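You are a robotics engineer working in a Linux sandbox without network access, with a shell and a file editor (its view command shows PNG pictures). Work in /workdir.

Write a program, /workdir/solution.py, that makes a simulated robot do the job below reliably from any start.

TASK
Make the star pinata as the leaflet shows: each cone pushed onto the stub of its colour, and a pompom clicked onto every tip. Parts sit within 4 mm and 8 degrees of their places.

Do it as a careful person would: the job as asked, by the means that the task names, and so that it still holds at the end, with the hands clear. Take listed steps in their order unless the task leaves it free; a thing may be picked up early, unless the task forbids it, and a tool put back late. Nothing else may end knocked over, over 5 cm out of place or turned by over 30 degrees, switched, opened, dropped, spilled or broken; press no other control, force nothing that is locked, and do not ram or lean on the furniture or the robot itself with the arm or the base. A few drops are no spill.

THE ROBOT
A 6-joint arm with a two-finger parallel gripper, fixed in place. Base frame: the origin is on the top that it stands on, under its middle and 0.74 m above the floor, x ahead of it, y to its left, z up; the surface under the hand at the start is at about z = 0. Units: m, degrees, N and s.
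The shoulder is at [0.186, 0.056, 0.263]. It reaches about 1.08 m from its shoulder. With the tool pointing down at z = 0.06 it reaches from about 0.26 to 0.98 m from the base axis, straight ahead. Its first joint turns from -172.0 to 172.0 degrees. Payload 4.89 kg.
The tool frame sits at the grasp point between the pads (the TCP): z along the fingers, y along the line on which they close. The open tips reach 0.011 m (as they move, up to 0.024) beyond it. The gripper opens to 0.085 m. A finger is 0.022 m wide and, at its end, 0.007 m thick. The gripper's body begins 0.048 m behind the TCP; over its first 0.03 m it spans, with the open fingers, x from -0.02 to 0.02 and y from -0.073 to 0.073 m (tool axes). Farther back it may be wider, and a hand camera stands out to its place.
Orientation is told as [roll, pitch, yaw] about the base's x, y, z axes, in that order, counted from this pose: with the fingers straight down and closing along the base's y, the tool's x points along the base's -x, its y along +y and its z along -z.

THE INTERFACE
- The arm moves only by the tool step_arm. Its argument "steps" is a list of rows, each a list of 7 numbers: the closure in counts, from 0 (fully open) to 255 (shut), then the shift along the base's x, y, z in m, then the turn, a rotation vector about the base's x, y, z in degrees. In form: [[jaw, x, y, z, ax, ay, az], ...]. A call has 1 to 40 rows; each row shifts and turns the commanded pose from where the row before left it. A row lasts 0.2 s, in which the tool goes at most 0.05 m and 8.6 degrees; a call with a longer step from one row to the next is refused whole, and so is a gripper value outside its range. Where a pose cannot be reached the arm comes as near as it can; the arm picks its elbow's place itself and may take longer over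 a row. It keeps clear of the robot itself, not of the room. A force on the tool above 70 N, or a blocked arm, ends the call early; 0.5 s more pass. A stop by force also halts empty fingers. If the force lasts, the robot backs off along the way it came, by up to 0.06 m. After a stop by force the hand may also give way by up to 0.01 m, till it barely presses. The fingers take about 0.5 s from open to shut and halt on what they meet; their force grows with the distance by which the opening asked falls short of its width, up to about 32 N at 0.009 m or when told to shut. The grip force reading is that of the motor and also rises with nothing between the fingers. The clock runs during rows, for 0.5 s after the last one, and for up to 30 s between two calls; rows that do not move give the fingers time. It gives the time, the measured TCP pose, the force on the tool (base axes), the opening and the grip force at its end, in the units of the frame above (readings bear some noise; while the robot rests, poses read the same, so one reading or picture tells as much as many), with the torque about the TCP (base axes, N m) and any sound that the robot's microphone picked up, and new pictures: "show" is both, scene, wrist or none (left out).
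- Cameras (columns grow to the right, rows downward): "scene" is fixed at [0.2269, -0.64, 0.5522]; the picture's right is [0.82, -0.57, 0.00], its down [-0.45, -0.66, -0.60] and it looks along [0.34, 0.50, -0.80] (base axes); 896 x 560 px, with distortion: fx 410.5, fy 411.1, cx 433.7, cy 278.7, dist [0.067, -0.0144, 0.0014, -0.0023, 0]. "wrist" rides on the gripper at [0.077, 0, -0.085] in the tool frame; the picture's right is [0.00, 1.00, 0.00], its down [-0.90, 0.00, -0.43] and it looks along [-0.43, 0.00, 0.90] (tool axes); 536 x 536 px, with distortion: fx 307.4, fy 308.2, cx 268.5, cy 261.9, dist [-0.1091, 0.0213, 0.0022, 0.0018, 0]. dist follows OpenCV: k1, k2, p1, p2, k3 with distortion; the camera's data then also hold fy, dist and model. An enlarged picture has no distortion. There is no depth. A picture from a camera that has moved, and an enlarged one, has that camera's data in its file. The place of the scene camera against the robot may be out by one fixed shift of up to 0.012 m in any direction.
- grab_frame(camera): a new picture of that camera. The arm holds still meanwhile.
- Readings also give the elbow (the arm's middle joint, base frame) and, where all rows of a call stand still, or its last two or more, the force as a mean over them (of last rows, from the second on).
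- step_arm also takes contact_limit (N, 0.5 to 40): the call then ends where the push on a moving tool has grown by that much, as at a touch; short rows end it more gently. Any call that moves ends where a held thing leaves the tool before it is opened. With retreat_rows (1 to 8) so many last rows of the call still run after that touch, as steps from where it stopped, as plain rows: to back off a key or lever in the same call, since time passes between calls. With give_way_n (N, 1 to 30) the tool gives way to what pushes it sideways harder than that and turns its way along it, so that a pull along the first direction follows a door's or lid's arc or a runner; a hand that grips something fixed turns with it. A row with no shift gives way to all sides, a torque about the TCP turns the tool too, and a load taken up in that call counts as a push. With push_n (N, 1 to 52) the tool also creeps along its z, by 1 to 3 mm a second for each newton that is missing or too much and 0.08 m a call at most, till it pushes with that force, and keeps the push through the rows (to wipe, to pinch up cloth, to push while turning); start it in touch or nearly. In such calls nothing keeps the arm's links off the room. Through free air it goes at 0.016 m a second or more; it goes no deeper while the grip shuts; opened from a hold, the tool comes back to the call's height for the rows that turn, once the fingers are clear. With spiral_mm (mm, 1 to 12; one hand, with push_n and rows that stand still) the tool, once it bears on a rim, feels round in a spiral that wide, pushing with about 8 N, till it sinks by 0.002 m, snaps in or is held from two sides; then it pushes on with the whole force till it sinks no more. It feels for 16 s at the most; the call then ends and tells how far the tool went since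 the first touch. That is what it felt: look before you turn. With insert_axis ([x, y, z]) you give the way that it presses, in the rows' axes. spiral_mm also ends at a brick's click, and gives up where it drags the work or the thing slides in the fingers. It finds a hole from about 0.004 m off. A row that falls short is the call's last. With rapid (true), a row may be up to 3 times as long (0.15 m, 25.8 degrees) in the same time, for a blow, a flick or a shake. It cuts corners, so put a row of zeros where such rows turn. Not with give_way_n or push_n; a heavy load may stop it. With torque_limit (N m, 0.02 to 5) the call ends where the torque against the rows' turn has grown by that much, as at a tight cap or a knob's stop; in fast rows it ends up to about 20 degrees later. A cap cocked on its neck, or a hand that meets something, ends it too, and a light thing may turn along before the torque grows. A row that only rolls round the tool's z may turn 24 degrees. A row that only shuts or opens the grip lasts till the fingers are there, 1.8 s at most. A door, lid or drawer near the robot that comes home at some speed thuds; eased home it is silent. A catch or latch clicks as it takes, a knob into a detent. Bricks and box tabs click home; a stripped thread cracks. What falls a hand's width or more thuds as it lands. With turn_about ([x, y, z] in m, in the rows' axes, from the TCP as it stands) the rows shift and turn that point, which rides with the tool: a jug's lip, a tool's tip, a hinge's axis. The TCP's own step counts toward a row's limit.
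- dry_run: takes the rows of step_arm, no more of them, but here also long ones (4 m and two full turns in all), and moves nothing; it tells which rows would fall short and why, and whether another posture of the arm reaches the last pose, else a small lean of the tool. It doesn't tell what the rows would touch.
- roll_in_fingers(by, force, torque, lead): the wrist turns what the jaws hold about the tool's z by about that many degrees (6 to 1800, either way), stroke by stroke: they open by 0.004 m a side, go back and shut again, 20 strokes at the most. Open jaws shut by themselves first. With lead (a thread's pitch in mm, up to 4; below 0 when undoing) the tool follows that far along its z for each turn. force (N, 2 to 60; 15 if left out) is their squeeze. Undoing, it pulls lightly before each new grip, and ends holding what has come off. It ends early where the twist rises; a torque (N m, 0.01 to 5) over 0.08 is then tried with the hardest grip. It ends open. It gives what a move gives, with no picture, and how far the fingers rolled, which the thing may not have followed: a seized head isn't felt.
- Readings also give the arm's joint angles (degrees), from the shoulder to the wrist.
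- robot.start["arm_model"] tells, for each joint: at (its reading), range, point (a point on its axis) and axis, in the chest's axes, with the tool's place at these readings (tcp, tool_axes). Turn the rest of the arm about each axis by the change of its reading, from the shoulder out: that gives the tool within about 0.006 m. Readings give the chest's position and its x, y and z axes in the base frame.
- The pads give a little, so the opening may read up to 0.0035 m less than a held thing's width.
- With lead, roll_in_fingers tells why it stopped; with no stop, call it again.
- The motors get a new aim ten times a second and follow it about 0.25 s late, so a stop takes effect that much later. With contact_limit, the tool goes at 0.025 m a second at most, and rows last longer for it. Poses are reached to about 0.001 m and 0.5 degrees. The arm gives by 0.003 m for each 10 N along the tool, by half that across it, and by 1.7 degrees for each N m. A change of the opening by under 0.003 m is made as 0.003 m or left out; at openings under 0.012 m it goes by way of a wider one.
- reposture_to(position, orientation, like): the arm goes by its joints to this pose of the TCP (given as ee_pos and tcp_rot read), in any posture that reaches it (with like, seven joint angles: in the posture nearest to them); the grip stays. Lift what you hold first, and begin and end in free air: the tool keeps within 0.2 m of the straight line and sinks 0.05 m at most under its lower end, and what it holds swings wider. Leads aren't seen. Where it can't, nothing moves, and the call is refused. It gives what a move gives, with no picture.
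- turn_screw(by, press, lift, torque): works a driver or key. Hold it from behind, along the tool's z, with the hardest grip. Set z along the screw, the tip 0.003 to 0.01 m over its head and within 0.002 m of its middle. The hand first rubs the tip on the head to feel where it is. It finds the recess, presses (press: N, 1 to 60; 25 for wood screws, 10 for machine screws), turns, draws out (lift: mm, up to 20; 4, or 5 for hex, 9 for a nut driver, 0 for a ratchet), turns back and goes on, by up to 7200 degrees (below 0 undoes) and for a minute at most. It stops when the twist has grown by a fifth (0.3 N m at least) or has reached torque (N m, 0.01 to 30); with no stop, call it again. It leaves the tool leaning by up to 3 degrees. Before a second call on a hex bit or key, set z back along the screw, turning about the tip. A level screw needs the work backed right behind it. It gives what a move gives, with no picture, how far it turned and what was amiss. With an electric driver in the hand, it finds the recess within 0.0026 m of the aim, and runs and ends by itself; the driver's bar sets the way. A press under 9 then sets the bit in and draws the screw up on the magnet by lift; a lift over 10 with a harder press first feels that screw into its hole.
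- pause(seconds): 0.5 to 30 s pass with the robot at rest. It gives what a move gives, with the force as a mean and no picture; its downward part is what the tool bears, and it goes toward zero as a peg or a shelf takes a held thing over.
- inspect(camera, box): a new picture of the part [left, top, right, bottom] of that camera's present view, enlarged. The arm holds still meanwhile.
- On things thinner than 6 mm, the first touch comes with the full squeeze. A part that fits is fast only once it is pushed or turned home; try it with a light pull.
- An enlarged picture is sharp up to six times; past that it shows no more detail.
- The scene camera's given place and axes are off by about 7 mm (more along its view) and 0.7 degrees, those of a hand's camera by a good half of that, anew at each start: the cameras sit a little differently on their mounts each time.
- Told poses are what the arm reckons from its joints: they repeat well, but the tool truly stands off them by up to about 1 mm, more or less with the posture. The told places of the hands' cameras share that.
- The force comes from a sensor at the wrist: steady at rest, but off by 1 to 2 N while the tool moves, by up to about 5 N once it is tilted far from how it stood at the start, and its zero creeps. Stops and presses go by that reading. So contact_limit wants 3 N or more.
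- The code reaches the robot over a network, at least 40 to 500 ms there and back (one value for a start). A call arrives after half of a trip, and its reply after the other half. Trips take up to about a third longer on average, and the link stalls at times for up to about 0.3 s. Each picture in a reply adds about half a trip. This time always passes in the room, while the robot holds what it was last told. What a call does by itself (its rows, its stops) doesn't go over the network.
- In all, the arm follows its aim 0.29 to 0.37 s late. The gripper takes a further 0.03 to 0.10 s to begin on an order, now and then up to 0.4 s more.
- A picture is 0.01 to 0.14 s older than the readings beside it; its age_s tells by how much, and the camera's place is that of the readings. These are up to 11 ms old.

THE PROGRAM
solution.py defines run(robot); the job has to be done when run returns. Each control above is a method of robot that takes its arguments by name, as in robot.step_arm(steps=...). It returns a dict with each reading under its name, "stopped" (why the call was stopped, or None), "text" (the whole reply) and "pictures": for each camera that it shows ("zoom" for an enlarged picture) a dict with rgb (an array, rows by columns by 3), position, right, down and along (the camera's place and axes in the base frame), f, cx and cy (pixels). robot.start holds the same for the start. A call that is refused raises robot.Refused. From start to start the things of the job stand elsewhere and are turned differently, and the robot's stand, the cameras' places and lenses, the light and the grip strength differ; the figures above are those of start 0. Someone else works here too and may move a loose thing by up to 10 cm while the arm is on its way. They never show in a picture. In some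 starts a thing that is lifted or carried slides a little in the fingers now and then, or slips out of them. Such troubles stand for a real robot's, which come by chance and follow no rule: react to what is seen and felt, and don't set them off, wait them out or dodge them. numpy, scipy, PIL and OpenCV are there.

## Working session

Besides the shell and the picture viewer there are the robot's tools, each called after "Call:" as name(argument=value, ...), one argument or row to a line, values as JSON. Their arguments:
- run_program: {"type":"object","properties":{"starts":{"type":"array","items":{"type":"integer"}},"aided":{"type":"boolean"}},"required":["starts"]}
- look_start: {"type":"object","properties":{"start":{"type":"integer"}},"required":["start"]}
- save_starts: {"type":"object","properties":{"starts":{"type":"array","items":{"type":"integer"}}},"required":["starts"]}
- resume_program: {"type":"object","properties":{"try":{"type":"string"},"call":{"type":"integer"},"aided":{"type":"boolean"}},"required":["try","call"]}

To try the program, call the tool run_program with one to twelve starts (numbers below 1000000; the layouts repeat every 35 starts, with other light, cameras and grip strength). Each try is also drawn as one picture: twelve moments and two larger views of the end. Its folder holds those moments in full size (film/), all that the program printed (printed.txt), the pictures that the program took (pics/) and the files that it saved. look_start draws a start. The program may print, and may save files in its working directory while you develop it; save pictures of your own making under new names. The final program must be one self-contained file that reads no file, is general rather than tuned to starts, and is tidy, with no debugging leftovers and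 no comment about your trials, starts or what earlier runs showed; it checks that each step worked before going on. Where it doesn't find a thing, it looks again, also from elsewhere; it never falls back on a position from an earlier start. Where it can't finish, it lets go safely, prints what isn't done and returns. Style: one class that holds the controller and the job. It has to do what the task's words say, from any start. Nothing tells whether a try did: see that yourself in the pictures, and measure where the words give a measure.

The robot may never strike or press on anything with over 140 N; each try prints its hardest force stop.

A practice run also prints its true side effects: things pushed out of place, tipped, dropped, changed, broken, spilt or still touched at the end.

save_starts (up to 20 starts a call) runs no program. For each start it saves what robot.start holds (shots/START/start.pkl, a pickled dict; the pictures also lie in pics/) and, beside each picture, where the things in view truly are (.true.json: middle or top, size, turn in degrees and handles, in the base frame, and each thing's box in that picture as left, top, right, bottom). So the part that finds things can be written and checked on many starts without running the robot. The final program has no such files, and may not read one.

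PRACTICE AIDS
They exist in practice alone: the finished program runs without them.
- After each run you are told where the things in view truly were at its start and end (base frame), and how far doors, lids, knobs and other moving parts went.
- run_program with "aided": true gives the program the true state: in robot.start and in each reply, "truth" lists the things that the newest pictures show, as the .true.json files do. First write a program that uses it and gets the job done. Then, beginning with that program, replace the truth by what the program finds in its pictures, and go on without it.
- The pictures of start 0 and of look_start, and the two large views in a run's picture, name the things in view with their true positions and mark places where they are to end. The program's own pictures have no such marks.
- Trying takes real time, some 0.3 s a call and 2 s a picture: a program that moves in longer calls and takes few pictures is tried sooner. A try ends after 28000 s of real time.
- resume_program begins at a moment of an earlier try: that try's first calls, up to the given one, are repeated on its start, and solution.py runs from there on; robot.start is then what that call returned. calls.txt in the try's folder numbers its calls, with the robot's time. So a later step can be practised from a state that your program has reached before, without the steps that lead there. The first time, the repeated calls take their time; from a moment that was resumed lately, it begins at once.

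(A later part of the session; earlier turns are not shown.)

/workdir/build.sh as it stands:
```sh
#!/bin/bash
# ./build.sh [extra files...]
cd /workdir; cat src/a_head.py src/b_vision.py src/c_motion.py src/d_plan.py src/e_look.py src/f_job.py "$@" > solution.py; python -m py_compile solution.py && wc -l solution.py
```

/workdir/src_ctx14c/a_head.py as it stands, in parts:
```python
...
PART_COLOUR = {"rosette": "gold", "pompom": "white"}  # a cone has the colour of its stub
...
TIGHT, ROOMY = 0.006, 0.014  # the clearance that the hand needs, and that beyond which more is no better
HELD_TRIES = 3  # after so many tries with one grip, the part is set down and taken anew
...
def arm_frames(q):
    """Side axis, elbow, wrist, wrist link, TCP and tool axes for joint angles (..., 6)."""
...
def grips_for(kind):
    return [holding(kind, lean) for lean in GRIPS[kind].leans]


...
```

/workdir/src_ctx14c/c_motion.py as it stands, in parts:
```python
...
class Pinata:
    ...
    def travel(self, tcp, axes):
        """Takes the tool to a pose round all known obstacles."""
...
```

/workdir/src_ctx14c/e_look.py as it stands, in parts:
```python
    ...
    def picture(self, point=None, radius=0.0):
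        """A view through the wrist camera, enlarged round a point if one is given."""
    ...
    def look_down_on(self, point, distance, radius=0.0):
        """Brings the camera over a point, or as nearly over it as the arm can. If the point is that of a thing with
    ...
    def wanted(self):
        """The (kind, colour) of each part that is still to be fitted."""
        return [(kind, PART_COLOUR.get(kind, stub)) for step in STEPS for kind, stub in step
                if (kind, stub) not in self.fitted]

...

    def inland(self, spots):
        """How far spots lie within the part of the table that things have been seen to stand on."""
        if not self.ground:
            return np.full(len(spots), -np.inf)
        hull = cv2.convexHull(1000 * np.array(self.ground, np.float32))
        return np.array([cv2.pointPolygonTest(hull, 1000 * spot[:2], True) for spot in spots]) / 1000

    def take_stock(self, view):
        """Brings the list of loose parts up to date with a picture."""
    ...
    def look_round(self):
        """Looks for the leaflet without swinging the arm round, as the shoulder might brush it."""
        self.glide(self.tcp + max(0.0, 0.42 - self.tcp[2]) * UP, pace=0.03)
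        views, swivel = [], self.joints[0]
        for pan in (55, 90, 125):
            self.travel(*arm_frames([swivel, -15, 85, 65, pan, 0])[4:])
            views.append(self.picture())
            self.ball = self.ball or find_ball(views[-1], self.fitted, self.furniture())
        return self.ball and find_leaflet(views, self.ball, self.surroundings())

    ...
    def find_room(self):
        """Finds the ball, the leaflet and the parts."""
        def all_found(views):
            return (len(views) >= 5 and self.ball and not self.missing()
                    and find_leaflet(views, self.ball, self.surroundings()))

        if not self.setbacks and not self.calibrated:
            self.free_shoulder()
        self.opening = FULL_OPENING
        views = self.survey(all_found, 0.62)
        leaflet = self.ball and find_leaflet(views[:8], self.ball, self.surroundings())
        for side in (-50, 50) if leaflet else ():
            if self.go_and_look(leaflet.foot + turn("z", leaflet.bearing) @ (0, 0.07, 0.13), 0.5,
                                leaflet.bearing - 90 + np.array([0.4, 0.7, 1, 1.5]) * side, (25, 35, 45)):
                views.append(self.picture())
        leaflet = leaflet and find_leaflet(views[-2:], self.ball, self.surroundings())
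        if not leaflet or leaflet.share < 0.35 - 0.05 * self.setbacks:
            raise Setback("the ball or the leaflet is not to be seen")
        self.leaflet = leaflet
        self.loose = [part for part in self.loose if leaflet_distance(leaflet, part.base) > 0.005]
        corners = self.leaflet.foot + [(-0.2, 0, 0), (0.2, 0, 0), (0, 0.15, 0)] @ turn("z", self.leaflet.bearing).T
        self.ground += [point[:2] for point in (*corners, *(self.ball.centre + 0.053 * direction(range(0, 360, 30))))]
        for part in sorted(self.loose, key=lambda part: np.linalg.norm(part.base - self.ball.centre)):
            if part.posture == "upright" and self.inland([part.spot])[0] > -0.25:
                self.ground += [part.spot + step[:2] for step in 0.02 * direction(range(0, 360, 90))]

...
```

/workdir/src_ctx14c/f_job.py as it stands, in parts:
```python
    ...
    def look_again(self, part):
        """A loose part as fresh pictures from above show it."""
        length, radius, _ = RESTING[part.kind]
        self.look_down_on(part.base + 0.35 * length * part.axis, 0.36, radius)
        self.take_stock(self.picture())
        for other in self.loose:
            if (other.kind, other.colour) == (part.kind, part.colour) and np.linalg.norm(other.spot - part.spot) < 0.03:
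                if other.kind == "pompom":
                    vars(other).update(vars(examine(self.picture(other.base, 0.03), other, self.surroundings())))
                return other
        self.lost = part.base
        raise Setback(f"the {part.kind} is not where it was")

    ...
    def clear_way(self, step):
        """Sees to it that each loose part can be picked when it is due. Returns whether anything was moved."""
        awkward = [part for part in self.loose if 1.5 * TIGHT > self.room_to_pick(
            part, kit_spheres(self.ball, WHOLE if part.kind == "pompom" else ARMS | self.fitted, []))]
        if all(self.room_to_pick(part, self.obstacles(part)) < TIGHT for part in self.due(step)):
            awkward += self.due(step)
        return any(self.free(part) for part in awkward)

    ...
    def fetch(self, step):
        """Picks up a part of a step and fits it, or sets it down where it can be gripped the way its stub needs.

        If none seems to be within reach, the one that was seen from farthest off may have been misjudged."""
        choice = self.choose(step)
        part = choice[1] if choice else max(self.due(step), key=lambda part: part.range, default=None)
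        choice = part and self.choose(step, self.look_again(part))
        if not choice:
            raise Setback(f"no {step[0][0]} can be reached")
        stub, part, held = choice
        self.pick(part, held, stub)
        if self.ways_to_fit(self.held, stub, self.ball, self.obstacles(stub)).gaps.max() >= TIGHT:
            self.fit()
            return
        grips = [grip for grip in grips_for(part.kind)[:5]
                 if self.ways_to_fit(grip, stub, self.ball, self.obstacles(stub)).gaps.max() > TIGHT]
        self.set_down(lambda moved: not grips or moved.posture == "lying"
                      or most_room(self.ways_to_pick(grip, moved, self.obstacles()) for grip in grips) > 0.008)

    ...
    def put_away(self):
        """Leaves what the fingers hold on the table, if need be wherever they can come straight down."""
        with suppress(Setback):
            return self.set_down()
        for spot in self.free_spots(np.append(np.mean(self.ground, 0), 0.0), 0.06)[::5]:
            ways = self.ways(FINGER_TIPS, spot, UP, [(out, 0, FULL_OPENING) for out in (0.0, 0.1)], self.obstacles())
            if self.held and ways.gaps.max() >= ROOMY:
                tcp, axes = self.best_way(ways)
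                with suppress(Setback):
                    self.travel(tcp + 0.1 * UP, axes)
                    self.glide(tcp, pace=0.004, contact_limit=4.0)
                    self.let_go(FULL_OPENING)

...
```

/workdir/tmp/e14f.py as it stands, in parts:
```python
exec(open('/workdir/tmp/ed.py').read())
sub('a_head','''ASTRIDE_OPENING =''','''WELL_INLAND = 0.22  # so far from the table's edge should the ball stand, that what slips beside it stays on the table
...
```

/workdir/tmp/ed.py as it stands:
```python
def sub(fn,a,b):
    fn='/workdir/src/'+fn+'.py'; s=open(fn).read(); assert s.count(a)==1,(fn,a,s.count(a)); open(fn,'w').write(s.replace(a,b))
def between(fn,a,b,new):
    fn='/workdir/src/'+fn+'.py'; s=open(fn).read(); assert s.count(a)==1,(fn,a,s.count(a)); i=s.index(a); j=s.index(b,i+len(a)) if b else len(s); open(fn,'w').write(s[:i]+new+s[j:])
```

```bash
cd /workdir && cat src/d_plan.py
```

```text
    # ------------------------------------------------------------------ choosing poses

    def ways(self, held, base, axis, moves, obstacles):
        """Tool poses that bring something in the tool frame to a place, with their least clearance over some moves.

        A move is a shift along the axis, a shift back along the fingers, and the opening."""
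        tcp, axes = poses_for(held, base, axis)
        gaps = np.ones(len(tcp))
        for out, back, opening in moves:
            open_ways = gaps > 0
            q = joint_angles(tcp + out * axis - back * axes[..., 2], axes)[open_ways]
            for posture in self.blocked:
                q[np.abs(q - posture)[:, :5].max(1) < 8] = np.nan
            gaps[open_ways] = np.minimum(gaps[open_ways], self.clearance(q, opening, obstacles))
        return Record(tcp=tcp, axes=axes, gaps=gaps)

    def ways_to_pick(self, held, part, obstacles):
        grip = GRIPS[part.kind]
        moves = [(0, 0, grip.width)] + [(0, back, grip.open) for back in (0, 0.03, 0.06)]
        ways = self.ways(held, part.base, part.axis, moves, obstacles)
        ways.gaps[:] = -1.0 if overhung(part, obstacles) else ways.gaps
        return ways

    def ways_to_fit(self, held, stub, ball, obstacles):
        grip, seat = GRIPS[held.kind], seat_of(ball, held.kind, stub)
        moves = [(-seat.depth, back, grip.open) for back in (0, 0.04)] + [(out, 0, grip.width) for out in (0.005, 0.03)]
        ways = self.ways(held, seat.end, seat.axis, moves, obstacles)
        ways.gaps[:] = ways.gaps if abs(held.lean) < STEEPEST_LEAN else -1.0
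        return ways

    def ways_to_click(self, stub, ball, obstacles):
        """Tool poses in which the shut fingers touch the top of a pompom, with room to press or tap it."""
        pompom = star_part(ball, "pompom", stub)
        top = pompom.base + POMPOM_LENGTH * pompom.axis
        if stub == "pink":
            return self.ways(FINGER_TIPS, top, pompom.axis, [(out, 0, 0.0) for out in (-0.005, 0.03)], obstacles)
        moves = [(out, 0, 0.0) for out in (TAP_SWING, 0.03, -0.03)]
        return joined([self.ways(back, top, pompom.axis, moves, obstacles) for back in FINGER_BACKS])

    def holds_for(self, goal):
        """The opening and the holds with which the fingers can take the ball to a goal.

        They grip its top stub as long as that is bare. After that they turn the star astride a side cone, or they
        are shut and shove it by a tip. A hold is something in the tool frame, a stub, and a place and axis there."""
        ball, shift = self.ball, goal.centre - self.ball.centre
        if self.top_is_bare():
            foot = ball.centre + (COLLAR_TOP + (("rosette", "pink") in self.fitted) * ROSETTE_HEIGHT) * UP
            return GRIPS["ball"].open, [(grip, "pink", foot, UP) for grip in grips_for("ball")]
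        if not shift.any():
            return ASTRIDE_OPENING, [(holding("cone", 80), cone.stub, cone.base + 0.047 * cone.axis, cone.axis)
                                     for cone in self.side_cones()]
        cone = min(self.side_cones(), key=lambda cone: cone.axis @ shift)
        length = PIN_FOOT + POMPOM_LENGTH if ("pompom", cone.stub) in self.fitted else CONE_LENGTH
        return 0.0, [(back, cone.stub, cone.base + (length + TIGHT) * cone.axis, cone.axis) for back in FINGER_BACKS]

    def ways_to_shift(self, goal):
        """Tool poses in which the fingers can take the ball to a goal."""
        ball, options, (opening, holds) = self.ball, [], self.holds_for(goal)
        for held, stub, base, axis in holds:
            ways = self.ways(held, base, axis, [(0, back, opening) for back in (0.03, 0.06)], self.obstacles(skip=stub))
            ways.gaps[np.abs(ways.axes[:, 2, 1]) > 0.3] = -1.0
            former = joint_angles(ways.tcp, ways.axes)
            for place, back in [(place, 0.0) for place in places_between(ball, goal)] + [(goal, 0.04)]:
                tcp, axes = carried(ways.tcp - back * ways.axes[..., 2], ways.axes, ball, place)
                q = joint_angles(tcp, axes)
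                q[(ways.gaps <= 0) | ~(np.abs(q - former).max(1) < 45)] = np.nan
                obstacles, former = kit_spheres(place, self.fitted, self.loose, stub), q
                ways.gaps = np.minimum(ways.gaps, self.clearance(q, opening, obstacles))
            options.append(ways)
        return joined(options)

    def best_way(self, ways, least=TIGHT):
        """The pose with room to spare, an upright hand and little travel; after setbacks, not always the same."""
        if ways.gaps.max() < least:
            raise Setback("there is no room for the hand")
        q = np.nan_to_num(joint_angles(ways.tcp, ways.axes))
        merit = (np.minimum(ways.gaps, 0.035) - 0.02 * ways.axes[:, 2, 2] - 1e-5 * np.abs(q - self.joints).sum(1)
                 + self.random.normal(0, 0.002 * min(self.setbacks, 3), len(q)))
        best = np.argmax(np.where(ways.gaps >= least, merit, -np.inf))
        return ways.tcp[best], ways.axes[best]

    def done(self, kind, stub):
        return (kind, stub) in self.fitted and (kind != "pompom" or stub in self.clicked)

    def steps_left(self):
        """The leaflet's steps, each without what is done. A pompom that is yet to click comes before all else."""
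        left = [[entry for entry in step if not self.done(*entry)] for step in STEPS]
        return [[entry for entry in step if entry in self.fitted] or step for step in left if step]

    def top_is_bare(self):
        return ("cone", "pink") not in self.fitted

    def side_cones(self):
        return [star_part(self.ball, *entry) for entry in sorted(ARMS & self.fitted)]

    def parts_for(self, kind, stub):
        return [part for part in self.loose if (part.kind, part.colour) == (kind, PART_COLOUR.get(kind, stub))]

    def due(self, step):
        return [part for entry in step for part in self.parts_for(*entry)]

    def room_to_pick(self, part, obstacles):
        return most_room(self.ways_to_pick(held, part, obstacles) for held in grips_for(part.kind))

    def pick_gaps(self, part, loose):
        """The clearance of each way to pick a part, with only some of the loose parts about."""
        obstacles = kit_spheres(self.ball, self.fitted, loose)
        return joined([self.ways_to_pick(held, part, obstacles) for held in grips_for(part.kind)]).gaps

    def swing_for(self, part):
        """How far the leaflet has to be turned back for the arm to pass it to a part, or None if that is no help."""
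        leaflet, nothing, kit = self.leaflet, kit_spheres(None, set(), []), self.obstacles()[1:]
        best, most = None, self.room_to_pick(part, nothing) + 0.002
        for twist in np.arange(LEAFLET_SWING, self.swung + 3, -3.5)[::-1]:
            self.leaflet = swung_back(leaflet, self.swung, twist)
            if (leaflet_distance(self.leaflet, kit[:, :3]) - kit[:, 3]).min() < 0.005:
                break
            room = self.room_to_pick(part, nothing)
            if room > most:
                best, most = twist, room
        self.leaflet = leaflet
        return best

    def room_to_fit(self, kind, stub, ball, obstacles):
        """The clearance that the hand has to put a part on the ball and, if it is a pompom, to click it."""
        room = most_room([self.ways_to_click(stub, ball, obstacles)]) if kind == "pompom" else ROOMY
        if room < 0 or (kind, stub) in self.fitted:
            return room
        return min(room, most_room(self.ways_to_fit(held, stub, ball, obstacles) for held in grips_for(kind)[:3]))

    def room_now(self, ball, hopeless=0.0):
        """The clearance that the hand would have in the easiest work of the present step, were the ball here."""
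        best = hopeless
        for kind, stub in self.steps_left()[0]:
            parts = self.parts_for(kind, stub) if (kind, stub) not in self.fitted else []
            room = self.room_to_fit(kind, stub, ball, kit_spheres(ball, self.fitted, self.loose, stub))
            if parts and room > best:
                room = min(room, max(self.room_to_pick(part, kit_spheres(ball, self.fitted, self.loose, part))
                                     for part in parts))
            best = max(best, room)
            if best >= ROOMY:
                break
        return best

    def room_ahead(self, ball, hopeless=0.0):
        """The least clearance that the hand would have in all the fitting that is left, were the ball here."""
        left, least = [entry for step in self.steps_left() for entry in step], ROOMY
        for kind, stub in sorted(left, key=lambda entry: (entry[0] != "pompom", -outwardness(ball, entry[1]))):
            drift = (kind == "pompom") * TAP_DRIFT * stub_end(ball, stub)[1] * (1, 1, 0)
            place = Record(centre=ball.centre + drift, bearing=ball.bearing)
            star = kit_spheres(place, WHOLE if kind == "pompom" else ARMS, [], stub)
            least = min(least, self.room_to_fit(kind, stub, place, star))
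            if least <= hopeless:
                break
        return least

    def barring(self, goal, things):
        """Those of the loose parts, or the leaflet, that the ball would come too near on its way to a goal."""
        swept = np.array([kit_spheres(place, self.fitted, [])[1:] for place in places_between(self.ball, goal)])
        found = []
        for thing in things:
            if thing is self.leaflet:
                gaps = leaflet_distance(thing, swept[..., :3])
            else:
                spheres = part_spheres(thing.kind, thing.base, thing.axis)
                gaps = (np.linalg.norm(swept[:, :, None, :3] - spheres[:, :3], axis=-1) - spheres[:, 3]).min(-1)
            gaps = (gaps - swept[..., 3]).min(1)
            if gaps.min() < min(0.012, gaps[0] - 0.002):
                found.append(thing)
        return found

    def other_spots(self):
        """Places on the table for the ball, first those that are near, inland and have no loose part on the way."""
        spots = np.array([self.ball.centre * (1, 1, 0), *self.free_spots(self.ball.centre, 0.053)])
        costs = np.linalg.norm(spots - spots[0], axis=1) + 3 * np.maximum(WELL_INLAND - self.inland(spots), 0)
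        for part in self.loose:
            passing = np.linspace(spots[0], spots, 9)[1:, :, :2] - part.spot
            costs += 0.15 * (np.linalg.norm(passing, axis=-1).min(0) < 0.075 + RESTING[part.kind][1])
        return [Record(centre=spot + BALL_HEIGHT * UP, bearing=self.ball.bearing + twist)
                for spot in spots[np.argsort(costs)] for twist in (0, -10, 10, -20, 20, 30)]

    def near_places(self):
        """Places of the ball turned on its spot, the least turned first, and then shoved along a side cone."""
        centre, bearing = self.ball.centre, self.ball.bearing
        shoved = [centre - far * unit(across(cone.axis, UP))
                  for far in (0.03, 0.06, 0.09) for cone in self.side_cones()]
        return ([Record(centre=centre, bearing=bearing + way * twist) for twist in range(20, 71, 10) for way in (1, -1)]
                + [Record(centre=spot, bearing=bearing) for spot in shoved if self.inland([spot])[0] > 0.045])

    def best_place(self, goals, room_at, least):
        """The first goal for the ball that is roomy, else the one with the most room beyond the least.

        Returns it with the ways to take the ball there, or None."""
        fixed = [self.leaflet] + [part for part in self.loose if self.room_to_pick(part, self.obstacles(part)) < TIGHT]
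        best = None
        for goal in goals:
            room = room_at(goal, least)
            ways = room > least and not self.barring(goal, fixed) and self.ways_to_shift(goal)
            if ways and ways.gaps.max() >= TIGHT / 2:
                best, least = (goal, ways), room + 0.002
                if room >= ROOMY:
                    break
        return best

    def choose(self, step, only=None):
        """The stub of a step, the loose part and the grip that leave the most room to pick and to fit, or None.

        Where no grip serves for both, it is one to pick with; the part then has to be taken anew elsewhere."""
        kind, options = step[0][0], []
        stubs = [stub for _, stub in step if self.room_to_fit(kind, stub, self.ball, self.obstacles(stub)) >= TIGHT]
        for rank, held in enumerate(grips_for(kind)):
            picks = {}
            for stub in stubs:
                room = self.ways_to_fit(held, stub, self.ball, self.obstacles(stub)).gaps.max()
                for part in (part for part in self.parts_for(kind, stub) if only is None or part is only):
                    if id(part) not in picks:
                        picks[id(part)] = self.ways_to_pick(held, part, self.obstacles(part)).gaps.max()
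                    if picks[id(part)] >= TIGHT:
                        merit = min(room if room >= TIGHT else picks[id(part)] - 9, picks[id(part)], 0.016)
                        options.append((merit - 0.002 * rank + 0.001 * part.score, stub, part, held))
            if options and max(option[0] for option in options) > ROOMY - 0.002 * rank:
                break
        return max(options, key=lambda option: option[0])[1:] if options else None
```

```bash
cd /workdir && kill 6727; cat > tmp/e15.py <<'EOF'
exec(open('/workdir/tmp/ed.py').read())
sub('e_look','''            self.travel(*arm_frames([swivel, -15, 85, 65, pan, 0])[4:])
            views.append''','''            with suppress(Setback):
                self.travel(*arm_frames([swivel, -15, 85, 65, pan, 0])[4:])
            views.append''')
sub('e_look','''    def inland(self, spots):''','''    def surest(self):
        """The loose parts. Where more seem to be about than are wanted, only those that were seen best."""
        left, parts = Counter(self.wanted()), []
        for part in sorted(self.loose, key=lambda part: part.range - part.score):
            left[part.kind, part.colour] -= 1
            if left[part.kind, part.colour] >= 0:
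                parts.append(part)
        return parts

    def inland(self, spots):''')
sub('e_look','''        for part in sorted(self.loose, key=lambda part: np.linalg.norm(part.base - self.ball.centre)):''',
'''        for part in sorted(self.surest(), key=lambda part: np.linalg.norm(part.base - self.ball.centre)):''')
sub('d_plan','''        return [part for part in self.loose if (part.kind, part.colour) == (kind, PART_COLOUR.get(kind, stub))]''',
'''        return [part for part in self.surest() if (part.kind, part.colour) == (kind, PART_COLOUR.get(kind, stub))]''')
sub('f_job','''        awkward = [part for part in self.loose if 1.5 * TIGHT''','''        awkward = [part for part in self.surest() if 1.5 * TIGHT''')
sub('f_job','''        self.look_down_on(part.base + 0.35 * length * part.axis, 0.36, radius)
        self.take_stock(self.picture())
''','''        try:
            self.look_down_on(part.base + 0.35 * length * part.axis, 0.36, radius)
        except Setback:
            part.score = -1.0  # what the camera cannot get near may be no part at all
            raise
        self.take_stock(self.picture())
''')
sub('f_job','''        grips = [grip for grip in grips_for(part.kind)[:5]
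''','''        self.held.tries = HELD_TRIES
        grips = [grip for grip in grips_for(part.kind)[:5]
''')
EOF
python tmp/e15.py && ./build.sh && python tmp/lint.py; diff -r src src_ctx14c | head -80; cat tmp/rsub.sh tmp/rall.sh
```

```text
2112 solution.py
unused top ['run']
attrs never read []
unused methods []
unused methods ['__init__']
no doc ['__init__']
long funcs []
long lines []
diff -r src/d_plan.py src_ctx14c/d_plan.py
98c98
<         return [part for part in self.surest() if (part.kind, part.colour) == (kind, PART_COLOUR.get(kind, stub))]
---
>         return [part for part in self.loose if (part.kind, part.colour) == (kind, PART_COLOUR.get(kind, stub))]
diff -r src/e_look.py src_ctx14c/e_look.py
92,100d91
<     def surest(self):
<         """The loose parts. Where more seem to be about than are wanted, only those that were seen best."""
<         left, parts = Counter(self.wanted()), []
<         for part in sorted(self.loose, key=lambda part: part.range - part.score):
<             left[part.kind, part.colour] -= 1
<             if left[part.kind, part.colour] >= 0:
<                 parts.append(part)
<         return parts
< 
154,155c145
<             with suppress(Setback):
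<                 self.travel(*arm_frames([swivel, -15, 85, 65, pan, 0])[4:])
---
>             self.travel(*arm_frames([swivel, -15, 85, 65, pan, 0])[4:])
209c199
<         for part in sorted(self.surest(), key=lambda part: np.linalg.norm(part.base - self.ball.centre)):
---
>         for part in sorted(self.loose, key=lambda part: np.linalg.norm(part.base - self.ball.centre)):
diff -r src/f_job.py src_ctx14c/f_job.py
11,15c11
<         try:
<             self.look_down_on(part.base + 0.35 * length * part.axis, 0.36, radius)
<         except Setback:
<             part.score = -1.0  # what the camera cannot get near may be no part at all
<             raise
---
>         self.look_down_on(part.base + 0.35 * length * part.axis, 0.36, radius)
357c353
<         awkward = [part for part in self.surest() if 1.5 * TIGHT > self.room_to_pick(
---
>         awkward = [part for part in self.loose if 1.5 * TIGHT > self.room_to_pick(
420d415
<         self.held.tries = HELD_TRIES
#!/bin/bash
cd /workdir; export OMP_NUM_THREADS=1 TAG=$1
python tmp/rsim.py 0 0 1 18 32 12 22 > tmp/r_$1_a.txt 2>&1 &
python tmp/rsim.py 0 0 3 21 4 29 26 > tmp/r_$1_b.txt 2>&1; wait
cat tmp/r_$1_a.txt tmp/r_$1_b.txt | cut -c1-250
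#!/bin/bash
# rall.sh tag kick seed
cd /workdir; export OMP_NUM_THREADS=1 TAG=$1
python tmp/rsim.py $2 $3 $(seq 0 2 34) > tmp/r_$1_a.txt 2>&1 &
python tmp/rsim.py $2 $3 $(seq 1 2 33) > tmp/r_$1_b.txt 2>&1; wait
cat tmp/r_$1_a.txt tmp/r_$1_b.txt | grep -E "FAIL|Error|^\{|SB" | cut -c1-330
```

```bash
cd /workdir && cat src/a_head.py src/c_motion.py
```

```text
"""Builds the star pinata in the order of its leaflet.

The wrist camera finds the ball, the leaflet and the parts by fitting models of them to its pictures. Each part is
measured in the fingers, and its stub or pin just before it goes on; then it is slid on by feel. A picture of the
ball after each step, and the sound of each click, tell what is done. What has gone wrong is done again.
"""
from collections import Counter
from contextlib import suppress
from types import SimpleNamespace as Record

import cv2
import numpy as np
from scipy.spatial import cKDTree
from scipy.spatial.transform import Rotation

UP = np.array([0.0, 0.0, 1.0])
SLANT = np.array([0.48, 0.6, 0.64])  # a direction along which no part ever points

# The robot (m, degrees).
TOOL_DOWN = np.diag([-1.0, 1.0, -1.0])
SHOULDER = np.array([0.06, 0.0, 0.263])
UPPER_ARM, FOREARM, WRIST_SIDE, WRIST_LINK, HAND_LENGTH = 0.425, 0.392, 0.134, 0.1, 0.242
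JOINT_MIN = np.array([-166.0, -60.0, 7.0, -62.0, 22.0, -171.0])
JOINT_MAX = np.array([166.0, 108.0, 160.0, 269.0, 158.0, 171.0])
FULL_OPENING = 0.0853
CAMERA_PLACE = np.array([0.077, 0.0, -0.085])
CAMERA_TILT = 25.5
PLATE_MIDDLE, PLATE_HALF = np.array([0.005, -0.045, 0.088]), np.array([0.155, 0.175, 0.013])
SHOULDER_SWEEP = 0.226  # how far the shoulder's housing reaches from the first joint's axis
POLE, POLE_HEAD = np.array([-0.09, -0.17]), 0.96  # the mast on the robot's stand, and the height of what it carries
UPPER_ARM_END, FOREARM_END, WRIST_END = 11, 18, 28  # how many of the arm's spheres reach up to these places
CUT_SHORT = ("out of reach", "now the measured one")  # words of a reply whose rows did not all run

# The kit (m, degrees). Distances on the ball count from its centre.
BALL_HEIGHT, BALL_RADIUS, STUB_RISE = 0.098, 0.056, 12.0
STUB_RADIUS, STUB_CHAMFER, SIDE_STUB_END, TOP_STUB_END = 0.016, 0.0025, 0.076, 0.085
COLLAR_RADIUS, COLLAR_TOP = 0.022, 0.056
STUB_BEARING = {"red": 0, "yellow": 60, "blue": 120, "orange": 180, "green": 240, "purple": 300}
STUBS = (*STUB_BEARING, "pink")
PART_COLOUR = {"rosette": "gold", "pompom": "white"}  # a cone has the colour of its stub
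CONE_SAG = 4.3
CONE_LENGTH, PIN_FOOT, POMPOM_LENGTH, ROSETTE_HEIGHT = 0.099, 0.088, 0.026, 0.009
LEAFLET_WIDTH, LEAFLET_HEIGHT, LEAFLET_LEAN, LEAFLET_DEPTH = 0.42, 0.297, 60.0, 0.19
LEAFLET_PLAY, LEAFLET_SWING = 0.024, 21.0  # how far it may be slid along and back, and turned, out of the arm's way
RESTING = {"cone": (CONE_LENGTH, 0.0205, 12.7), "pompom": (POMPOM_LENGTH, 0.012, 0.0),
           "rosette": (ROSETTE_HEIGHT, 0.027, 0.0)}  # length, radius, dip of the axis when lying
FLAP_RINGS = np.array([(0.0248, 0.0041), (0.0229, 0.0084), (0.017, 0.0114), (0.028, 0.0047), (0.028, 0.0093),
                       (0.023, 0.013), (0.019, 0.0143)])  # height and radius of the edges of a pompom's flaps
POMPOM_PROFILE = [(0.0, 0.0118), (0.007, 0.0136), (0.012, 0.0142), (0.018, 0.0142), (0.0225, 0.0127), (0.0265, 0.0093),
                  (0.028, 0.0045)]
FLAP_ROWS, POMPOM_DOME = (0.0, 0.0083, 0.0132, 0.0183), 0.0225  # where its rows of flaps end, and its dome begins
BLOB_AREA = {"cone": 0.0018, "pompom": 0.0005, "rosette": 0.0015}

# The leaflet's steps. Within a step the order is free.
STEPS = [[("cone", "purple"), ("cone", "green"), ("cone", "red")],
         [("cone", "orange"), ("cone", "blue"), ("cone", "yellow")],
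         [("rosette", "pink")], [("cone", "pink")], [("pompom", "pink")],
         [("pompom", "green"), ("pompom", "purple"), ("pompom", "red")],
         [("pompom", "yellow"), ("pompom", "blue"), ("pompom", "orange")]]
WHOLE, ARMS = {entry for step in STEPS for entry in step}, {("cone", stub) for stub in STUB_BEARING}

# For each kind: the opening on the way in, the opening asked (the cones crack in a hard grip), the part's width,
# how far the finger tips pass its axis, and the angles between fingers and axis, the best first. At a negative
# angle the camera is on the other side.
GRIPS = {"cone": Record(open=0.058, shut=0.037, width=0.041, bite=0.0105,
                        leans=(52, 59, 43, 34, 49, 72, 86, 102, 118, 134, -86, -102)),
         "pompom": Record(open=0.04, shut=0.019, width=0.0235, bite=0.006,
                          leans=(42, 52, 60, 31, 18, 75, 90, 120, 135)),
         "rosette": Record(open=0.072, shut=0.044, width=0.0536, bite=0.004, leans=(0, 12, 24)),
         "ball": Record(open=0.05, shut=0.0, width=0.032, bite=0.016, leans=(0, 15, 30))}
STEEPEST_LEAN = 65  # a grip beyond this only serves to move a part that has fallen over
SHALLOW_BITES = {("cone", 49): 0.004}  # a grip with the very tips, for the edge of the arm's reach

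# The ball slides before a side pompom clicks, so these are tapped home against its inertia with the back of the
# shut fingers. The arm lags: told to go out by the stroke and straight back, it turns round after the swing.
TAP_STROKE, TAP_SWING = 0.1, 0.072
HARDEST_PRESS = 46.0  # N, on the top pompom, which the table backs
TAP_DRIFT = 0.02  # how far the taps may carry the ball off
FINGER_BACKS = [Record(base=np.array([0, -s * 0.007, 0.014]), axis=np.array([0.0, s, 0.0])) for s in (1, -1)]
FINGER_TIPS = Record(base=np.array([0, 0, 0.024]), axis=-UP)
MOUNT_VIEWS = [(0.25, 0, 0, 80, 0), (0.5, 0, 0, 80, 0), (0.5, 0, 0, -80, 0), (0.25, 0, 0, -80, 0),
               (0.38, 0, 0, 0, 0.19), (0.38, 0, 0, 0, -0.19), (0.27, 120, 35, 0, 0), (0.27, -120, 35, 0, 0),
               (0.45, 180, 25, 0, 0)]  # distance, bearing, tilt and roll of the camera, and how far it aims to the side
WELL_INLAND = 0.22  # so far from the table's edge should the ball stand, that what slips beside it stays on the table
ASTRIDE_OPENING = 0.04  # the fingers turn the star by a side cone without gripping it
TIGHT, ROOMY = 0.006, 0.014  # the clearance that the hand needs, and that beyond which more is no better
HELD_TRIES = 3  # after so many tries with one grip, the part is set down and taken anew
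CLOSE_UP = (0.008, 0.004, 0.002, 0.0015)  # how far off an outline is sought in a close picture, round by round
GONE_BELOW = {"cone": 0.3, "rosette": 0.75, "pompom": 0.2}  # share of a fitted part's outline that has its colour

# Ranges of hue, saturation and brightness once a picture is divided by the table's colour. The foil cones
# mirror the table, which in these terms pales them but keeps their hue.
TABLE_TINT = np.array([1.22, 1.0, 0.72])
COLOURS = {
    "purple": [((-122, -68), (0.24, 1), (0.1, 9))],
    "pink": [((-90, -62), (0.26, 0.54), (0.4, 9)), ((-102, -62), (0.26, 0.64), (1.6, 9)),
             ((-62, -10), (0.26, 0.8), (0.35, 9))],
    "red": [((-30, 12), (0.3, 1), (0.1, 9))],
    "orange": [((17, 35), (0.34, 1), (0.2, 9))],
    "yellow": [((37, 85), (0.32, 1), (0.2, 9)), ((42, 180), (0.12, 0.45), (1.15, 9))],
    "green": [((90, 163), (0.3, 1), (0.12, 1.3))],
    "blue": [((206, 234), (0.42, 1), (0.12, 9))],
    "white": [((192, 232), (0.16, 0.5), (0.15, 9))],
    "paper": [((192, 232), (0.14, 0.45), (0.45, 9))],
    "table": [((-125, 235), (0, 0.17), (0.35, 1.6))],
}
COLOURS["gold"] = COLOURS["yellow"] + [((180, 232), (0.12, 0.5), (1.4, 9))]  # the flat rosette may mirror the lamp
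MIDDLE_HUE = {"purple": (-125, -74), "pink": (-70, -12), "red": (-8, 9)}


def unit(v):
    v = np.asarray(v, float)
    return v / np.maximum(np.linalg.norm(v, axis=-1, keepdims=True), 1e-12)


def turn(axis, degrees):
    """Rotation matrices about the base axis 'x', 'y' or 'z'."""
    a = np.radians(np.asarray(degrees, float))
    i = "xyz".index(axis)
    j, k = (i + 1) % 3, (i + 2) % 3
    m = np.zeros(a.shape + (3, 3))
    m[..., i, i] = 1.0
    m[..., j, j] = m[..., k, k] = np.cos(a)
    m[..., k, j] = np.sin(a)
    m[..., j, k] = -np.sin(a)
    return m


def direction(bearing, rise=0.0):
    b, r = np.broadcast_arrays(np.radians(bearing), np.radians(rise))
    return np.stack([np.cos(b) * np.cos(r), np.sin(b) * np.cos(r), np.sin(r)], -1)


def bearing_of(v):
    return float(np.degrees(np.arctan2(v[1], v[0])))


def angle_between(a, b):
    return float(np.degrees(np.arccos(np.clip(unit(a) @ unit(b), -1.0, 1.0))))


def frame_along(z, x=None):
    """Axes (as columns) with the given z, and with x as near to the given one as can be."""
    z = unit(z)
    x = np.eye(3)[np.argmin(np.abs(z))] if x is None else np.asarray(x, float)
    x = unit(x - z * (x @ z))
    return np.column_stack([x, np.cross(z, x), z])


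def level_frame(z):
    """Axes with the given z and a level x."""
    x = np.cross(UP, z)
    return frame_along(z, x if np.linalg.norm(x) > 0.1 else (0, 1, 0))


def across(v, axis):
    """The part of a vector that is square to an axis."""
    return v - (v @ axis) * axis


def turn_by(vector):
    """The rotation matrix of a rotation vector in degrees."""
    return Rotation.from_rotvec(vector, degrees=True).as_matrix()


def turn_between(start, end):
    """The rotation vector, in degrees, that takes one set of axes to another."""
    return Rotation.from_matrix(end @ start.T).as_rotvec(degrees=True)


def arm_frames(q):
    """Side axis, elbow, wrist, wrist link, TCP and tool axes for joint angles (..., 6)."""
    q = np.asarray(q, float)
    side = direction(q[..., 0] + 90)
    elbow = SHOULDER + UPPER_ARM * direction(q[..., 0], 90 - q[..., 1])
    wrist = elbow + FOREARM * direction(q[..., 0], 90 - q[..., 1] - q[..., 2])
    pitch = q[..., 1] + q[..., 2] - q[..., 3]
    link = direction(q[..., 0], -pitch)
    axes = (turn("z", q[..., 0]) @ turn("y", pitch) @ turn("x", 90 - q[..., 4])
            @ turn("z", -q[..., 5]) @ TOOL_DOWN)
    tcp = wrist + WRIST_SIDE * side + WRIST_LINK * link + HAND_LENGTH * axes[..., 2]
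    return side, elbow, wrist, link, tcp, axes


def joint_angles(tcp, axes):
    """Elbow-up joint angles (..., 6) for tool poses; NaN where the arm cannot take them."""
    w = tcp - HAND_LENGTH * axes[..., 2] - SHOULDER
    with np.errstate(invalid="ignore"):
        out = np.sqrt(w[..., 0] ** 2 + w[..., 1] ** 2 - WRIST_SIDE ** 2)
        q1 = np.degrees(np.arctan2(w[..., 1], w[..., 0]) - np.arctan2(WRIST_SIDE, out))
        m = turn("z", -q1) @ axes @ TOOL_DOWN
        pitch = np.arctan2(m[..., 0, 2], m[..., 2, 2])
        q5 = 90 + np.degrees(np.arcsin(np.clip(m[..., 1, 2], -1, 1)))
        q6 = -np.degrees(np.arctan2(m[..., 1, 0], m[..., 1, 1]))
        f, z = out - WRIST_LINK * np.cos(pitch), w[..., 2] + WRIST_LINK * np.sin(pitch)
        q3 = np.arccos((f * f + z * z - UPPER_ARM ** 2 - FOREARM ** 2) / (2 * UPPER_ARM * FOREARM))
        q2 = np.arctan2(f, z) - np.arctan2(FOREARM * np.sin(q3), UPPER_ARM + FOREARM * np.cos(q3))
        q = np.stack([q1, *np.degrees([q2, q3, q2 + q3 - pitch]), q5, q6], -1)
        fine = ((q >= JOINT_MIN) & (q <= JOINT_MAX)).all(-1)
    return np.where(fine[..., None], q, np.nan)


def finger_reach(opening):
    """How far the finger tips stand beyond the TCP."""
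    return np.sqrt(0.057 ** 2 - (opening / 2 - 0.006) ** 2) - 0.033


def arm_spheres(q):
    """The middles (n, WRIST_END, 3) and the radii of spheres that cover the arm, for joint angles (n, 6)."""
    side, elbow, wrist, link, tcp, axes = arm_frames(q)
    arm = [(SHOULDER + 0.14 * side, 0.08), (elbow + 0.13 * side, 0.075), (elbow + 0.02 * side, 0.07)]
    arm += [(SHOULDER + 0.138 * side + t * (elbow - SHOULDER), 0.062) for t in np.linspace(0.2, 0.9, 8)]
    arm += [(elbow + 0.007 * side + t * (wrist - elbow), 0.05) for t in np.linspace(0.2, 0.9, 7)]
    arm += [(wrist + t * side, 0.049) for t in (-0.018, 0.02, 0.06)]
    arm += [(wrist + WRIST_SIDE * side + t * link, 0.048) for t in (-0.022, 0.01, 0.05)]
    arm += [(tcp - t * axes[..., 2], 0.047) for t in (0.264, 0.235, 0.2, 0.17)]
    return np.stack([middle for middle, _ in arm], 1), [radius for _, radius in arm]


def gaps_to_robot(points, radii):
    """How far the spheres of the arm and the hand keep from the robot's stand and from the links before them."""
    pole = np.linalg.norm(points[..., :2] - POLE, axis=-1)
    gaps = np.minimum(pole - 0.04, np.maximum(pole - 0.3, POLE_HEAD - points[..., 2]))
    outer = np.s_[:, FOREARM_END - 3:]
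    far = points[outer]
    column = np.maximum(np.linalg.norm(far[..., :2] - SHOULDER[:2], axis=-1) - 0.087, far[..., 2] - 0.345)
    pedestal = np.maximum(np.linalg.norm(far[..., :2], axis=-1) - 0.125, far[..., 2] - 0.08)
    plate = box_distance(far - PLATE_MIDDLE, PLATE_HALF)
    plate[:, 3] -= 0.035  # the housing of the first wrist joint juts out
    gaps[outer] = np.minimum.reduce([gaps[outer], plate, column, pedestal])
    for first, link, margin in ((FOREARM_END, np.s_[:UPPER_ARM_END], 0.007),
                                (WRIST_END, np.s_[UPPER_ARM_END:FOREARM_END], 0.0)):
        apart = np.linalg.norm(points[:, first:, None] - points[:, None, link], axis=-1) - radii[link] - margin
        gaps[:, first:] = np.minimum(gaps[:, first:], apart.min(-1))
    return gaps - radii


def hand_spheres(opening):
    """Spheres (x, y, z, radius) in the tool frame that cover the hand."""
    half, tip, k = opening / 2, finger_reach(opening), opening / FULL_OPENING
    spheres = [(0, 0, -0.14, 0.044), (0, 0, -0.115, 0.043), (0, 0, -0.067, 0.022),
               (-0.05, 0, -0.122, 0.019), (-0.05, 0, -0.099, 0.019),
               (0.088, 0, -0.097, 0.025), (0.058, 0, -0.118, 0.014)]
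    for s in (-1, 1):
        knee = np.array([0, s * (0.055 + 0.012 * k), -0.064 - 0.019 * k, 0.014])
        heel = np.array([0, s * (half + 0.024), tip - 0.044, 0.014])
        spheres += [(0, s * 0.024, -0.086, 0.025), knee, (2 * knee + heel) / 3, (knee + 2 * heel) / 3, heel]
        for x in (-1, 1):
            spheres += [(x * 0.01, s * (half + 0.008), tip - 0.046, 0.0105),
                        (x * 0.01, s * (half / 2 + 0.011), tip / 2 - 0.06, 0.011)]
            spheres += [(x * 0.005, s * (half + 0.006), tip - back, 0.0072) for back in (0.006, 0.017, 0.029)]
    return np.array(spheres, float)


def part_spheres(kind, base, axis):
    """Spheres (x, y, z, radius) that cover a loose part."""
    if kind == "rosette":
        ring = base + ROSETTE_HEIGHT / 2 * axis + 0.022 * direction(np.arange(0, 360, 30)) @ frame_along(axis).T
        return np.column_stack([ring, np.full(len(ring), 0.007)])
    chain = {"cone": [(0.016, 0.0225), (0.034, 0.018), (0.05, 0.0145), (0.064, 0.0115), (0.076, 0.009),
                      (0.086, 0.0065), (0.095, 0.005)],
             "pompom": [(0.013, 0.0145)]}[kind]
    return np.array([[*(base + h * axis), r] for h, r in chain])


def holding(kind, lean):
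    """How a part lies in the tool frame when the fingers lean by so much from its axis and stop short of its base."""
    grip, axis = GRIPS[kind], direction(0, lean - 90)
    bite = SHALLOW_BITES.get((kind, lean), grip.bite)
    height = 0.009 if kind == "pompom" and lean > 90 else 0.002 + bite * abs(axis[2]) + 0.011 * abs(axis[0])
    return Record(kind=kind, lean=lean, axis=axis, base=(finger_reach(grip.width) - bite) * UP - height * axis)


def grips_for(kind):
    return [holding(kind, lean) for lean in GRIPS[kind].leans]


def poses_for(held, base, axis):
    """Tool poses all round an axis that bring something in the tool frame to a place."""
    axes = level_frame(axis) @ turn("z", np.arange(0, 360, 10)) @ level_frame(held.axis).T
    return base - axes @ held.base, axes


def in_sight(points, radius, spheres):
    """Which balls round points of the tool frame the wrist camera sees past the spheres."""
    lines, middles = points - CAMERA_PLACE, spheres[:, :3] - CAMERA_PLACE
    lengths = np.linalg.norm(lines, axis=1, keepdims=True)
    ahead = np.clip(unit(lines) @ middles.T, 0, lengths)
    gaps = np.linalg.norm(middles - ahead[..., None] * unit(lines)[:, None], axis=-1) - spheres[:, 3]
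    free = (gaps > radius * ahead / lengths) | (ahead < 0.015)
    local = lines @ turn("y", -CAMERA_TILT)
    return free.all(1) & (np.abs(local[:, :2]).max(1) + radius < 0.8 * local[:, 2])


def joined(ways):
    return Record(**{key: np.concatenate([vars(some)[key] for some in ways]) for key in ("tcp", "axes", "gaps")})


def most_room(options):
    """The most clearance that any of some sets of ways offers, up to what is roomy."""
    room = -1.0
    for ways in options:
        room = max(room, ways.gaps.max())
        if room >= ROOMY:
            return ROOMY
    return room


def box_distance(points, half):
    d = np.abs(points) - half
    return np.linalg.norm(np.maximum(d, 0), axis=-1) + np.minimum(d.max(-1), 0)




class Setback(Exception):
    """A step did not work out; it can be tried again."""


class Pinata:
    """The controller and the job."""

    def __init__(self, robot):
        self.robot, self.reading = robot, robot.start
        self.aim, self.opening = (self.tcp, self.axes), self.reading["gripper_width"]
        self.lens = robot.start["pictures"]["wrist"]
        self.mount, self.calibrated, self.table = np.zeros(6), False, 130 * TABLE_TINT
        self.ball = self.leaflet = self.held = self.lost = None
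        self.loose, self.ground = [], []  # the parts on the table, and points known to lie on it
        self.trail, self.blocked = [], []  # the arm's last path, and postures in which it was stopped
        self.placed, self.fitted = set(), set()  # the parts that were put on the ball, and those of them still on it
        self.clicked, self.reseated, self.moves_inland = set(), Counter(), 0
        self.overshoot, self.swung, self.setbacks, self.sounds = 0.006, 0.0, 0, ""
        self.random = np.random.default_rng(0)

    # ------------------------------------------------------------------ the room

    def obstacles(self, skip=None):
        """The kit. As fallen parts may lie in a heap, the hand may brush loose parts after some setbacks."""
        return kit_spheres(self.ball, self.fitted, self.loose, skip, 0.002 * max(self.setbacks - 2, 0))

    def clearance(self, q, opening, obstacles, load=None):
        """The least gap between the robot and the room for joint angles (n, 6); NaN counts as a clash.

        The fingers have to work close to things: they get an allowance, and count as clear of the table
        unless they all but touch it. After some setbacks they may brush the leaflet, where a part may have rolled."""
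        q, hand = np.atleast_2d(q), hand_spheres(opening)
        fingers, held = WRIST_END + np.flatnonzero(hand[:, 2] > -0.042), np.s_[WRIST_END + len(hand):]
        hand = hand if load is None else np.vstack([hand, load])
        gaps, valid = np.full(len(q), -1.0), np.flatnonzero(~np.isnan(q).any(1))
        for chunk in filter(len, np.array_split(valid, len(valid) // 200 + 1)):
            (points, radii), (tcp, axes) = arm_spheres(q[chunk]), arm_frames(q[chunk])[4:]
            points = np.concatenate([points, tcp[:, None] + hand[:, :3] @ axes.transpose(0, 2, 1)], 1)
            radii = np.concatenate([radii, hand[:, 3]])
            squares = ((points ** 2).sum(-1)[..., None] + (obstacles[:, :3] ** 2).sum(-1)
                       - 2 * points @ obstacles[:, :3].T)
            kit = (np.sqrt(np.maximum(squares, 0)) - obstacles[:, 3]).min(-1) - radii
            kit[:, fingers] += 0.008
            paper = leaflet_distance(self.leaflet, points) - radii
            paper[:, 0], paper[:, 3:5] = 1.0, paper[:, 3:5] + (0.025, 0.012)  # free_shoulder sees to the shoulder
            paper[:, fingers] += np.clip(0.006 * (self.setbacks - 1), 0.0, 0.018)
            table = points[..., 2] - radii
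            table[:, fingers] = np.where(table[:, fingers] > 0.0005, 1.0, table[:, fingers] - 0.0005)
            table[:, held] = 1.0
            gaps[chunk] = np.minimum.reduce([kit, paper, table, gaps_to_robot(points, radii)]).min(1)
        return gaps

    # ------------------------------------------------------------------ moving

    @property
    def tcp(self):
        return np.array(self.reading["ee_pos"], float)

    @property
    def axes(self):
        return Rotation.from_euler("xyz", self.reading["tcp_rot"], degrees=True).as_matrix() @ TOOL_DOWN

    @property
    def joints(self):
        return np.delete(np.array(self.reading["joint angles"], float), 2)

    def load(self):
        """Spheres in the tool frame that cover what the fingers hold."""
        return None if self.held is None else part_spheres(self.held.kind, self.held.base, self.held.axis)

    def fingers_hold(self, kind):
        return self.reading["grip_force"] > 1.2 and -0.004 < self.reading["gripper_width"] - GRIPS[kind].width < 0.009

    def note(self, reading, doubts=2):
        """Takes in a reply, and with it the sounds and whether the fingers still hold their part.

        The grip force may dip for a moment with the part still held, so a loss counts only if it lasts."""
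        self.reading = reading
        self.sounds += str(reading.get("heard", ""))
        if not self.held or self.fingers_hold(self.held.kind):
            return
        if not doubts:
            kind, self.held, self.lost, self.aim = self.held.kind, None, self.tcp, (self.tcp, self.axes)
            raise Setback(f"the {kind} has slipped from the fingers")
        self.note(self.robot.pause(seconds=0.5), doubts - 1)

    def send(self, rows, **options):
        """Runs rows of (shift, turn). Returns whether all of them ran to their end."""
        jaw = int(np.clip(round(255 * (1 - self.opening / FULL_OPENING)), 0, 255))
        for first in range(0, len(rows), 40):
            batch = np.array(rows[first:first + 40], float)
            reply = self.robot.step_arm(steps=[[jaw, *row] for row in batch.tolist()], **options)
            self.note(reply)
            for row in batch:
                self.aim = (self.aim[0] + row[:3], turn_by(row[3:]) @ self.aim[1])
            if reply["stopped"] or any(words in reply["text"] for words in CUT_SHORT):
                self.aim = (self.tcp, self.axes)
                return False
        return True

    @staticmethod
    def rows_through(poses, pace, swing):
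        """Rows that lead through tool poses, at most pace (m) and swing (degrees) a row."""
        rows = []
        for (p0, r0), (p1, r1) in zip(poses, poses[1:]):
            shift, twist = p1 - p0, turn_between(r0, r1)
            count = int(max(1, np.ceil(np.linalg.norm(shift) / pace), np.ceil(np.linalg.norm(twist) / swing)))
            rows += [np.concatenate([shift, twist]) / count] * count
        return rows

    def glide(self, tcp, axes=None, pace=0.015, **options):
        """Moves the tool along a straight line."""
        goal = (np.asarray(tcp, float), self.aim[1] if axes is None else axes)
        return self.send(self.rows_through([self.aim, goal], pace, 6.0), **options)

    def settle(self, tcp, axes):
        """Moves along a straight line, then takes out what the joints' friction leaves of the way."""
        arrived = self.glide(tcp, axes)
        for _ in range(4):
            if not arrived or np.linalg.norm(tcp - self.tcp) < 0.0004:
                break
            arrived = self.glide(self.aim[0] + 0.8 * (tcp - self.tcp))
        if not arrived:
            self.blocked.append(self.joints)
            raise Setback("the hand was stopped on its way in")

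    def set_fingers(self, opening):
        self.opening = opening
        self.send([np.zeros(6)])

    def rest(self):
        """Lets the arm come to rest. Returns the force on the tool."""
        self.note(self.robot.pause(seconds=0.5))
        return np.array(self.reading["wrist_force"], float)

    @staticmethod
    def between(q0, q1, spacing=1.5):
        """Joint angles in even steps from one posture to another."""
        weights = np.array([1.0, 1.0, 0.8, 0.5, 0.5, 0.2])
        count = int(np.ceil(np.linalg.norm((q1 - q0) * weights) / spacing))
        return np.linspace(q0, q1, max(count, 1) + 1)

    def find_path(self, start, goal, opening, load, margin):
        """Joint waypoints that keep the margin from the room, but for what the two ends lack of it."""
        obstacles = self.obstacles()
        ends = np.array([start, goal])
        end_gaps = self.clearance(ends, opening, obstacles, load)
        end_places = arm_frames(ends)[4]

        def free(q0, q1):
            q = self.between(q0, q1)
            places = arm_frames(q)[4]
            away = np.linalg.norm(places[:, None] - end_places, axis=-1)
            needed = np.minimum(margin, (end_gaps - 0.003 + 0.15 * away).min(1))
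            floor = np.minimum(0.07, (end_places[:, 2] - 0.003 + 0.1 * away).min(1))
            return bool((places[:, 2] >= floor).all()
                        and (self.clearance(q[::4], opening, obstacles, load) >= needed[::4]).all()
                        and (self.clearance(q, opening, obstacles, load) >= needed).all())

        def roomy(q):
            return -80 < q[1] + q[2] - q[3] < 80 and self.clearance(q, opening, obstacles, load)[0] >= margin

        if free(start, goal):
            return [start, goal]
        trees = [self.retreats(start, free), self.retreats(goal, free)]
        for q in self.trail[::-1]:
            parent = next((k for k in range(len(trees[0]))[::-1] if free(trees[0][k][0], q)), None)
            trees[0] += [] if parent is None else [(q, parent)]
        link = self.link_trees(trees, free, roomy)
        return link and self.shortened(self.to_root(trees[0], link[0])[::-1] + self.to_root(trees[1], link[1]), free)

    @staticmethod
    def retreats(root, free):
        """A tree of (joint angles, index of the parent) that leads from a posture up and back."""
        tree, (tcp, axes) = [(root, None)], arm_frames(root)[4:]
        for rise in (0.05, 0.1, 0.16, 0.24):
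            for back in (0.0, 0.06):
                q = joint_angles(tcp + rise * UP - back * axes[:, 2], axes)
                if not np.isnan(q).any() and free(root, q):
                    tree.append((q, 0))
        return tree

    @staticmethod
    def to_root(tree, index):
        path = []
        while index is not None:
            q, index = tree[index]
            path.append(q)
        return path

    def link_trees(self, trees, free, roomy):
        """Grows two trees by random postures until they meet. Returns the indices at which they do, or None."""
        for i, j in sorted(np.ndindex(len(trees[0]), len(trees[1])), key=sum):
            if free(trees[0][i][0], trees[1][j][0]):
                return i, j
        roots = np.array([tree[0][0] for tree in trees])
        low, high = np.maximum(roots.min(0) - 45, JOINT_MIN), np.minimum(roots.max(0) + 45, JOINT_MAX)
        for q in filter(roomy, (self.random.uniform(low, high) for _ in range(1200))):
            link = []
            for tree in trees:
                nearest = np.argsort([np.abs(node - q)[:5].sum() for node, _ in tree])[:3]
                parent = next((int(i) for i in nearest if free(tree[i][0], q)), None)
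                if parent is not None:
                    tree.append((q, parent))
                    link.append(len(tree) - 1)
            if len(link) == 2:
                return link
        return None

    def shortened(self, path, free):
        """A path with its corners cut and without needless waypoints."""
        for _ in range(25):
            if len(path) < 3:
                break
            i, j = sorted(self.random.choice(len(path) - 1, 2, replace=False))
            a, b = (path[k] + self.random.random() * (path[k + 1] - path[k]) for k in (i, j))
            if free(a, b):
                path = path[:i + 1] + [a, b] + path[j + 1:]
        kept = [0]
        while kept[-1] < len(path) - 1:
            kept.append(next((j for j in range(len(path) - 1, kept[-1] + 1, -1) if free(path[kept[-1]], path[j])),
                             kept[-1] + 1))
        return [path[k] for k in kept]

    def travel(self, tcp, axes):
        """Takes the tool to a pose round all known obstacles."""
        goal = joint_angles(tcp, axes)
        if np.isnan(goal).any():
            raise Setback("a pose is out of reach")
        opening, load = max(self.opening, self.reading["gripper_width"]), self.load()
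        path = next(filter(None, (self.find_path(self.joints, goal, opening, load, margin)
                                  for margin in (0.025, 0.01, 0.003))), None)
        if path is None:
            raise Setback("there is no free way for the arm")
        self.aim, self.trail = (self.tcp, self.axes), path
        poses = [self.aim]
        for q0, q1 in zip(path, path[1:]):
            q = self.between(q0, q1, spacing=0.25)
            _, _, _, _, places, frames = arm_frames(q)
            pace = np.interp(self.clearance(q[::4], opening, self.obstacles(), load), [0.01, 0.08], [0.014, 0.04])
            pace = np.repeat(pace, 4)[:len(q) - 1]
            swing = np.degrees(Rotation.from_matrix(frames[1:] @ frames[:-1].transpose(0, 2, 1)).magnitude())
            cost = np.maximum.reduce([np.linalg.norm(np.diff(places, axis=0), axis=1) / pace, swing / 7.0,
                                      np.abs(np.diff(q, axis=0)).max(1) / 8.0])
            total = np.concatenate([[0.0], np.cumsum(cost)])
            marks = np.linspace(0, total[-1], int(np.ceil(total[-1])) + 1)[1:]
            for t in np.interp(marks, total, np.linspace(0, 1, len(q))):
                poses.append(tuple(arm_frames(q0 + t * (q1 - q0))[4:]))
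        if not self.send(self.rows_through(poses + [(tcp, axes)], 0.048, 8.4)):
            raise Setback("the arm was stopped on its way")
```

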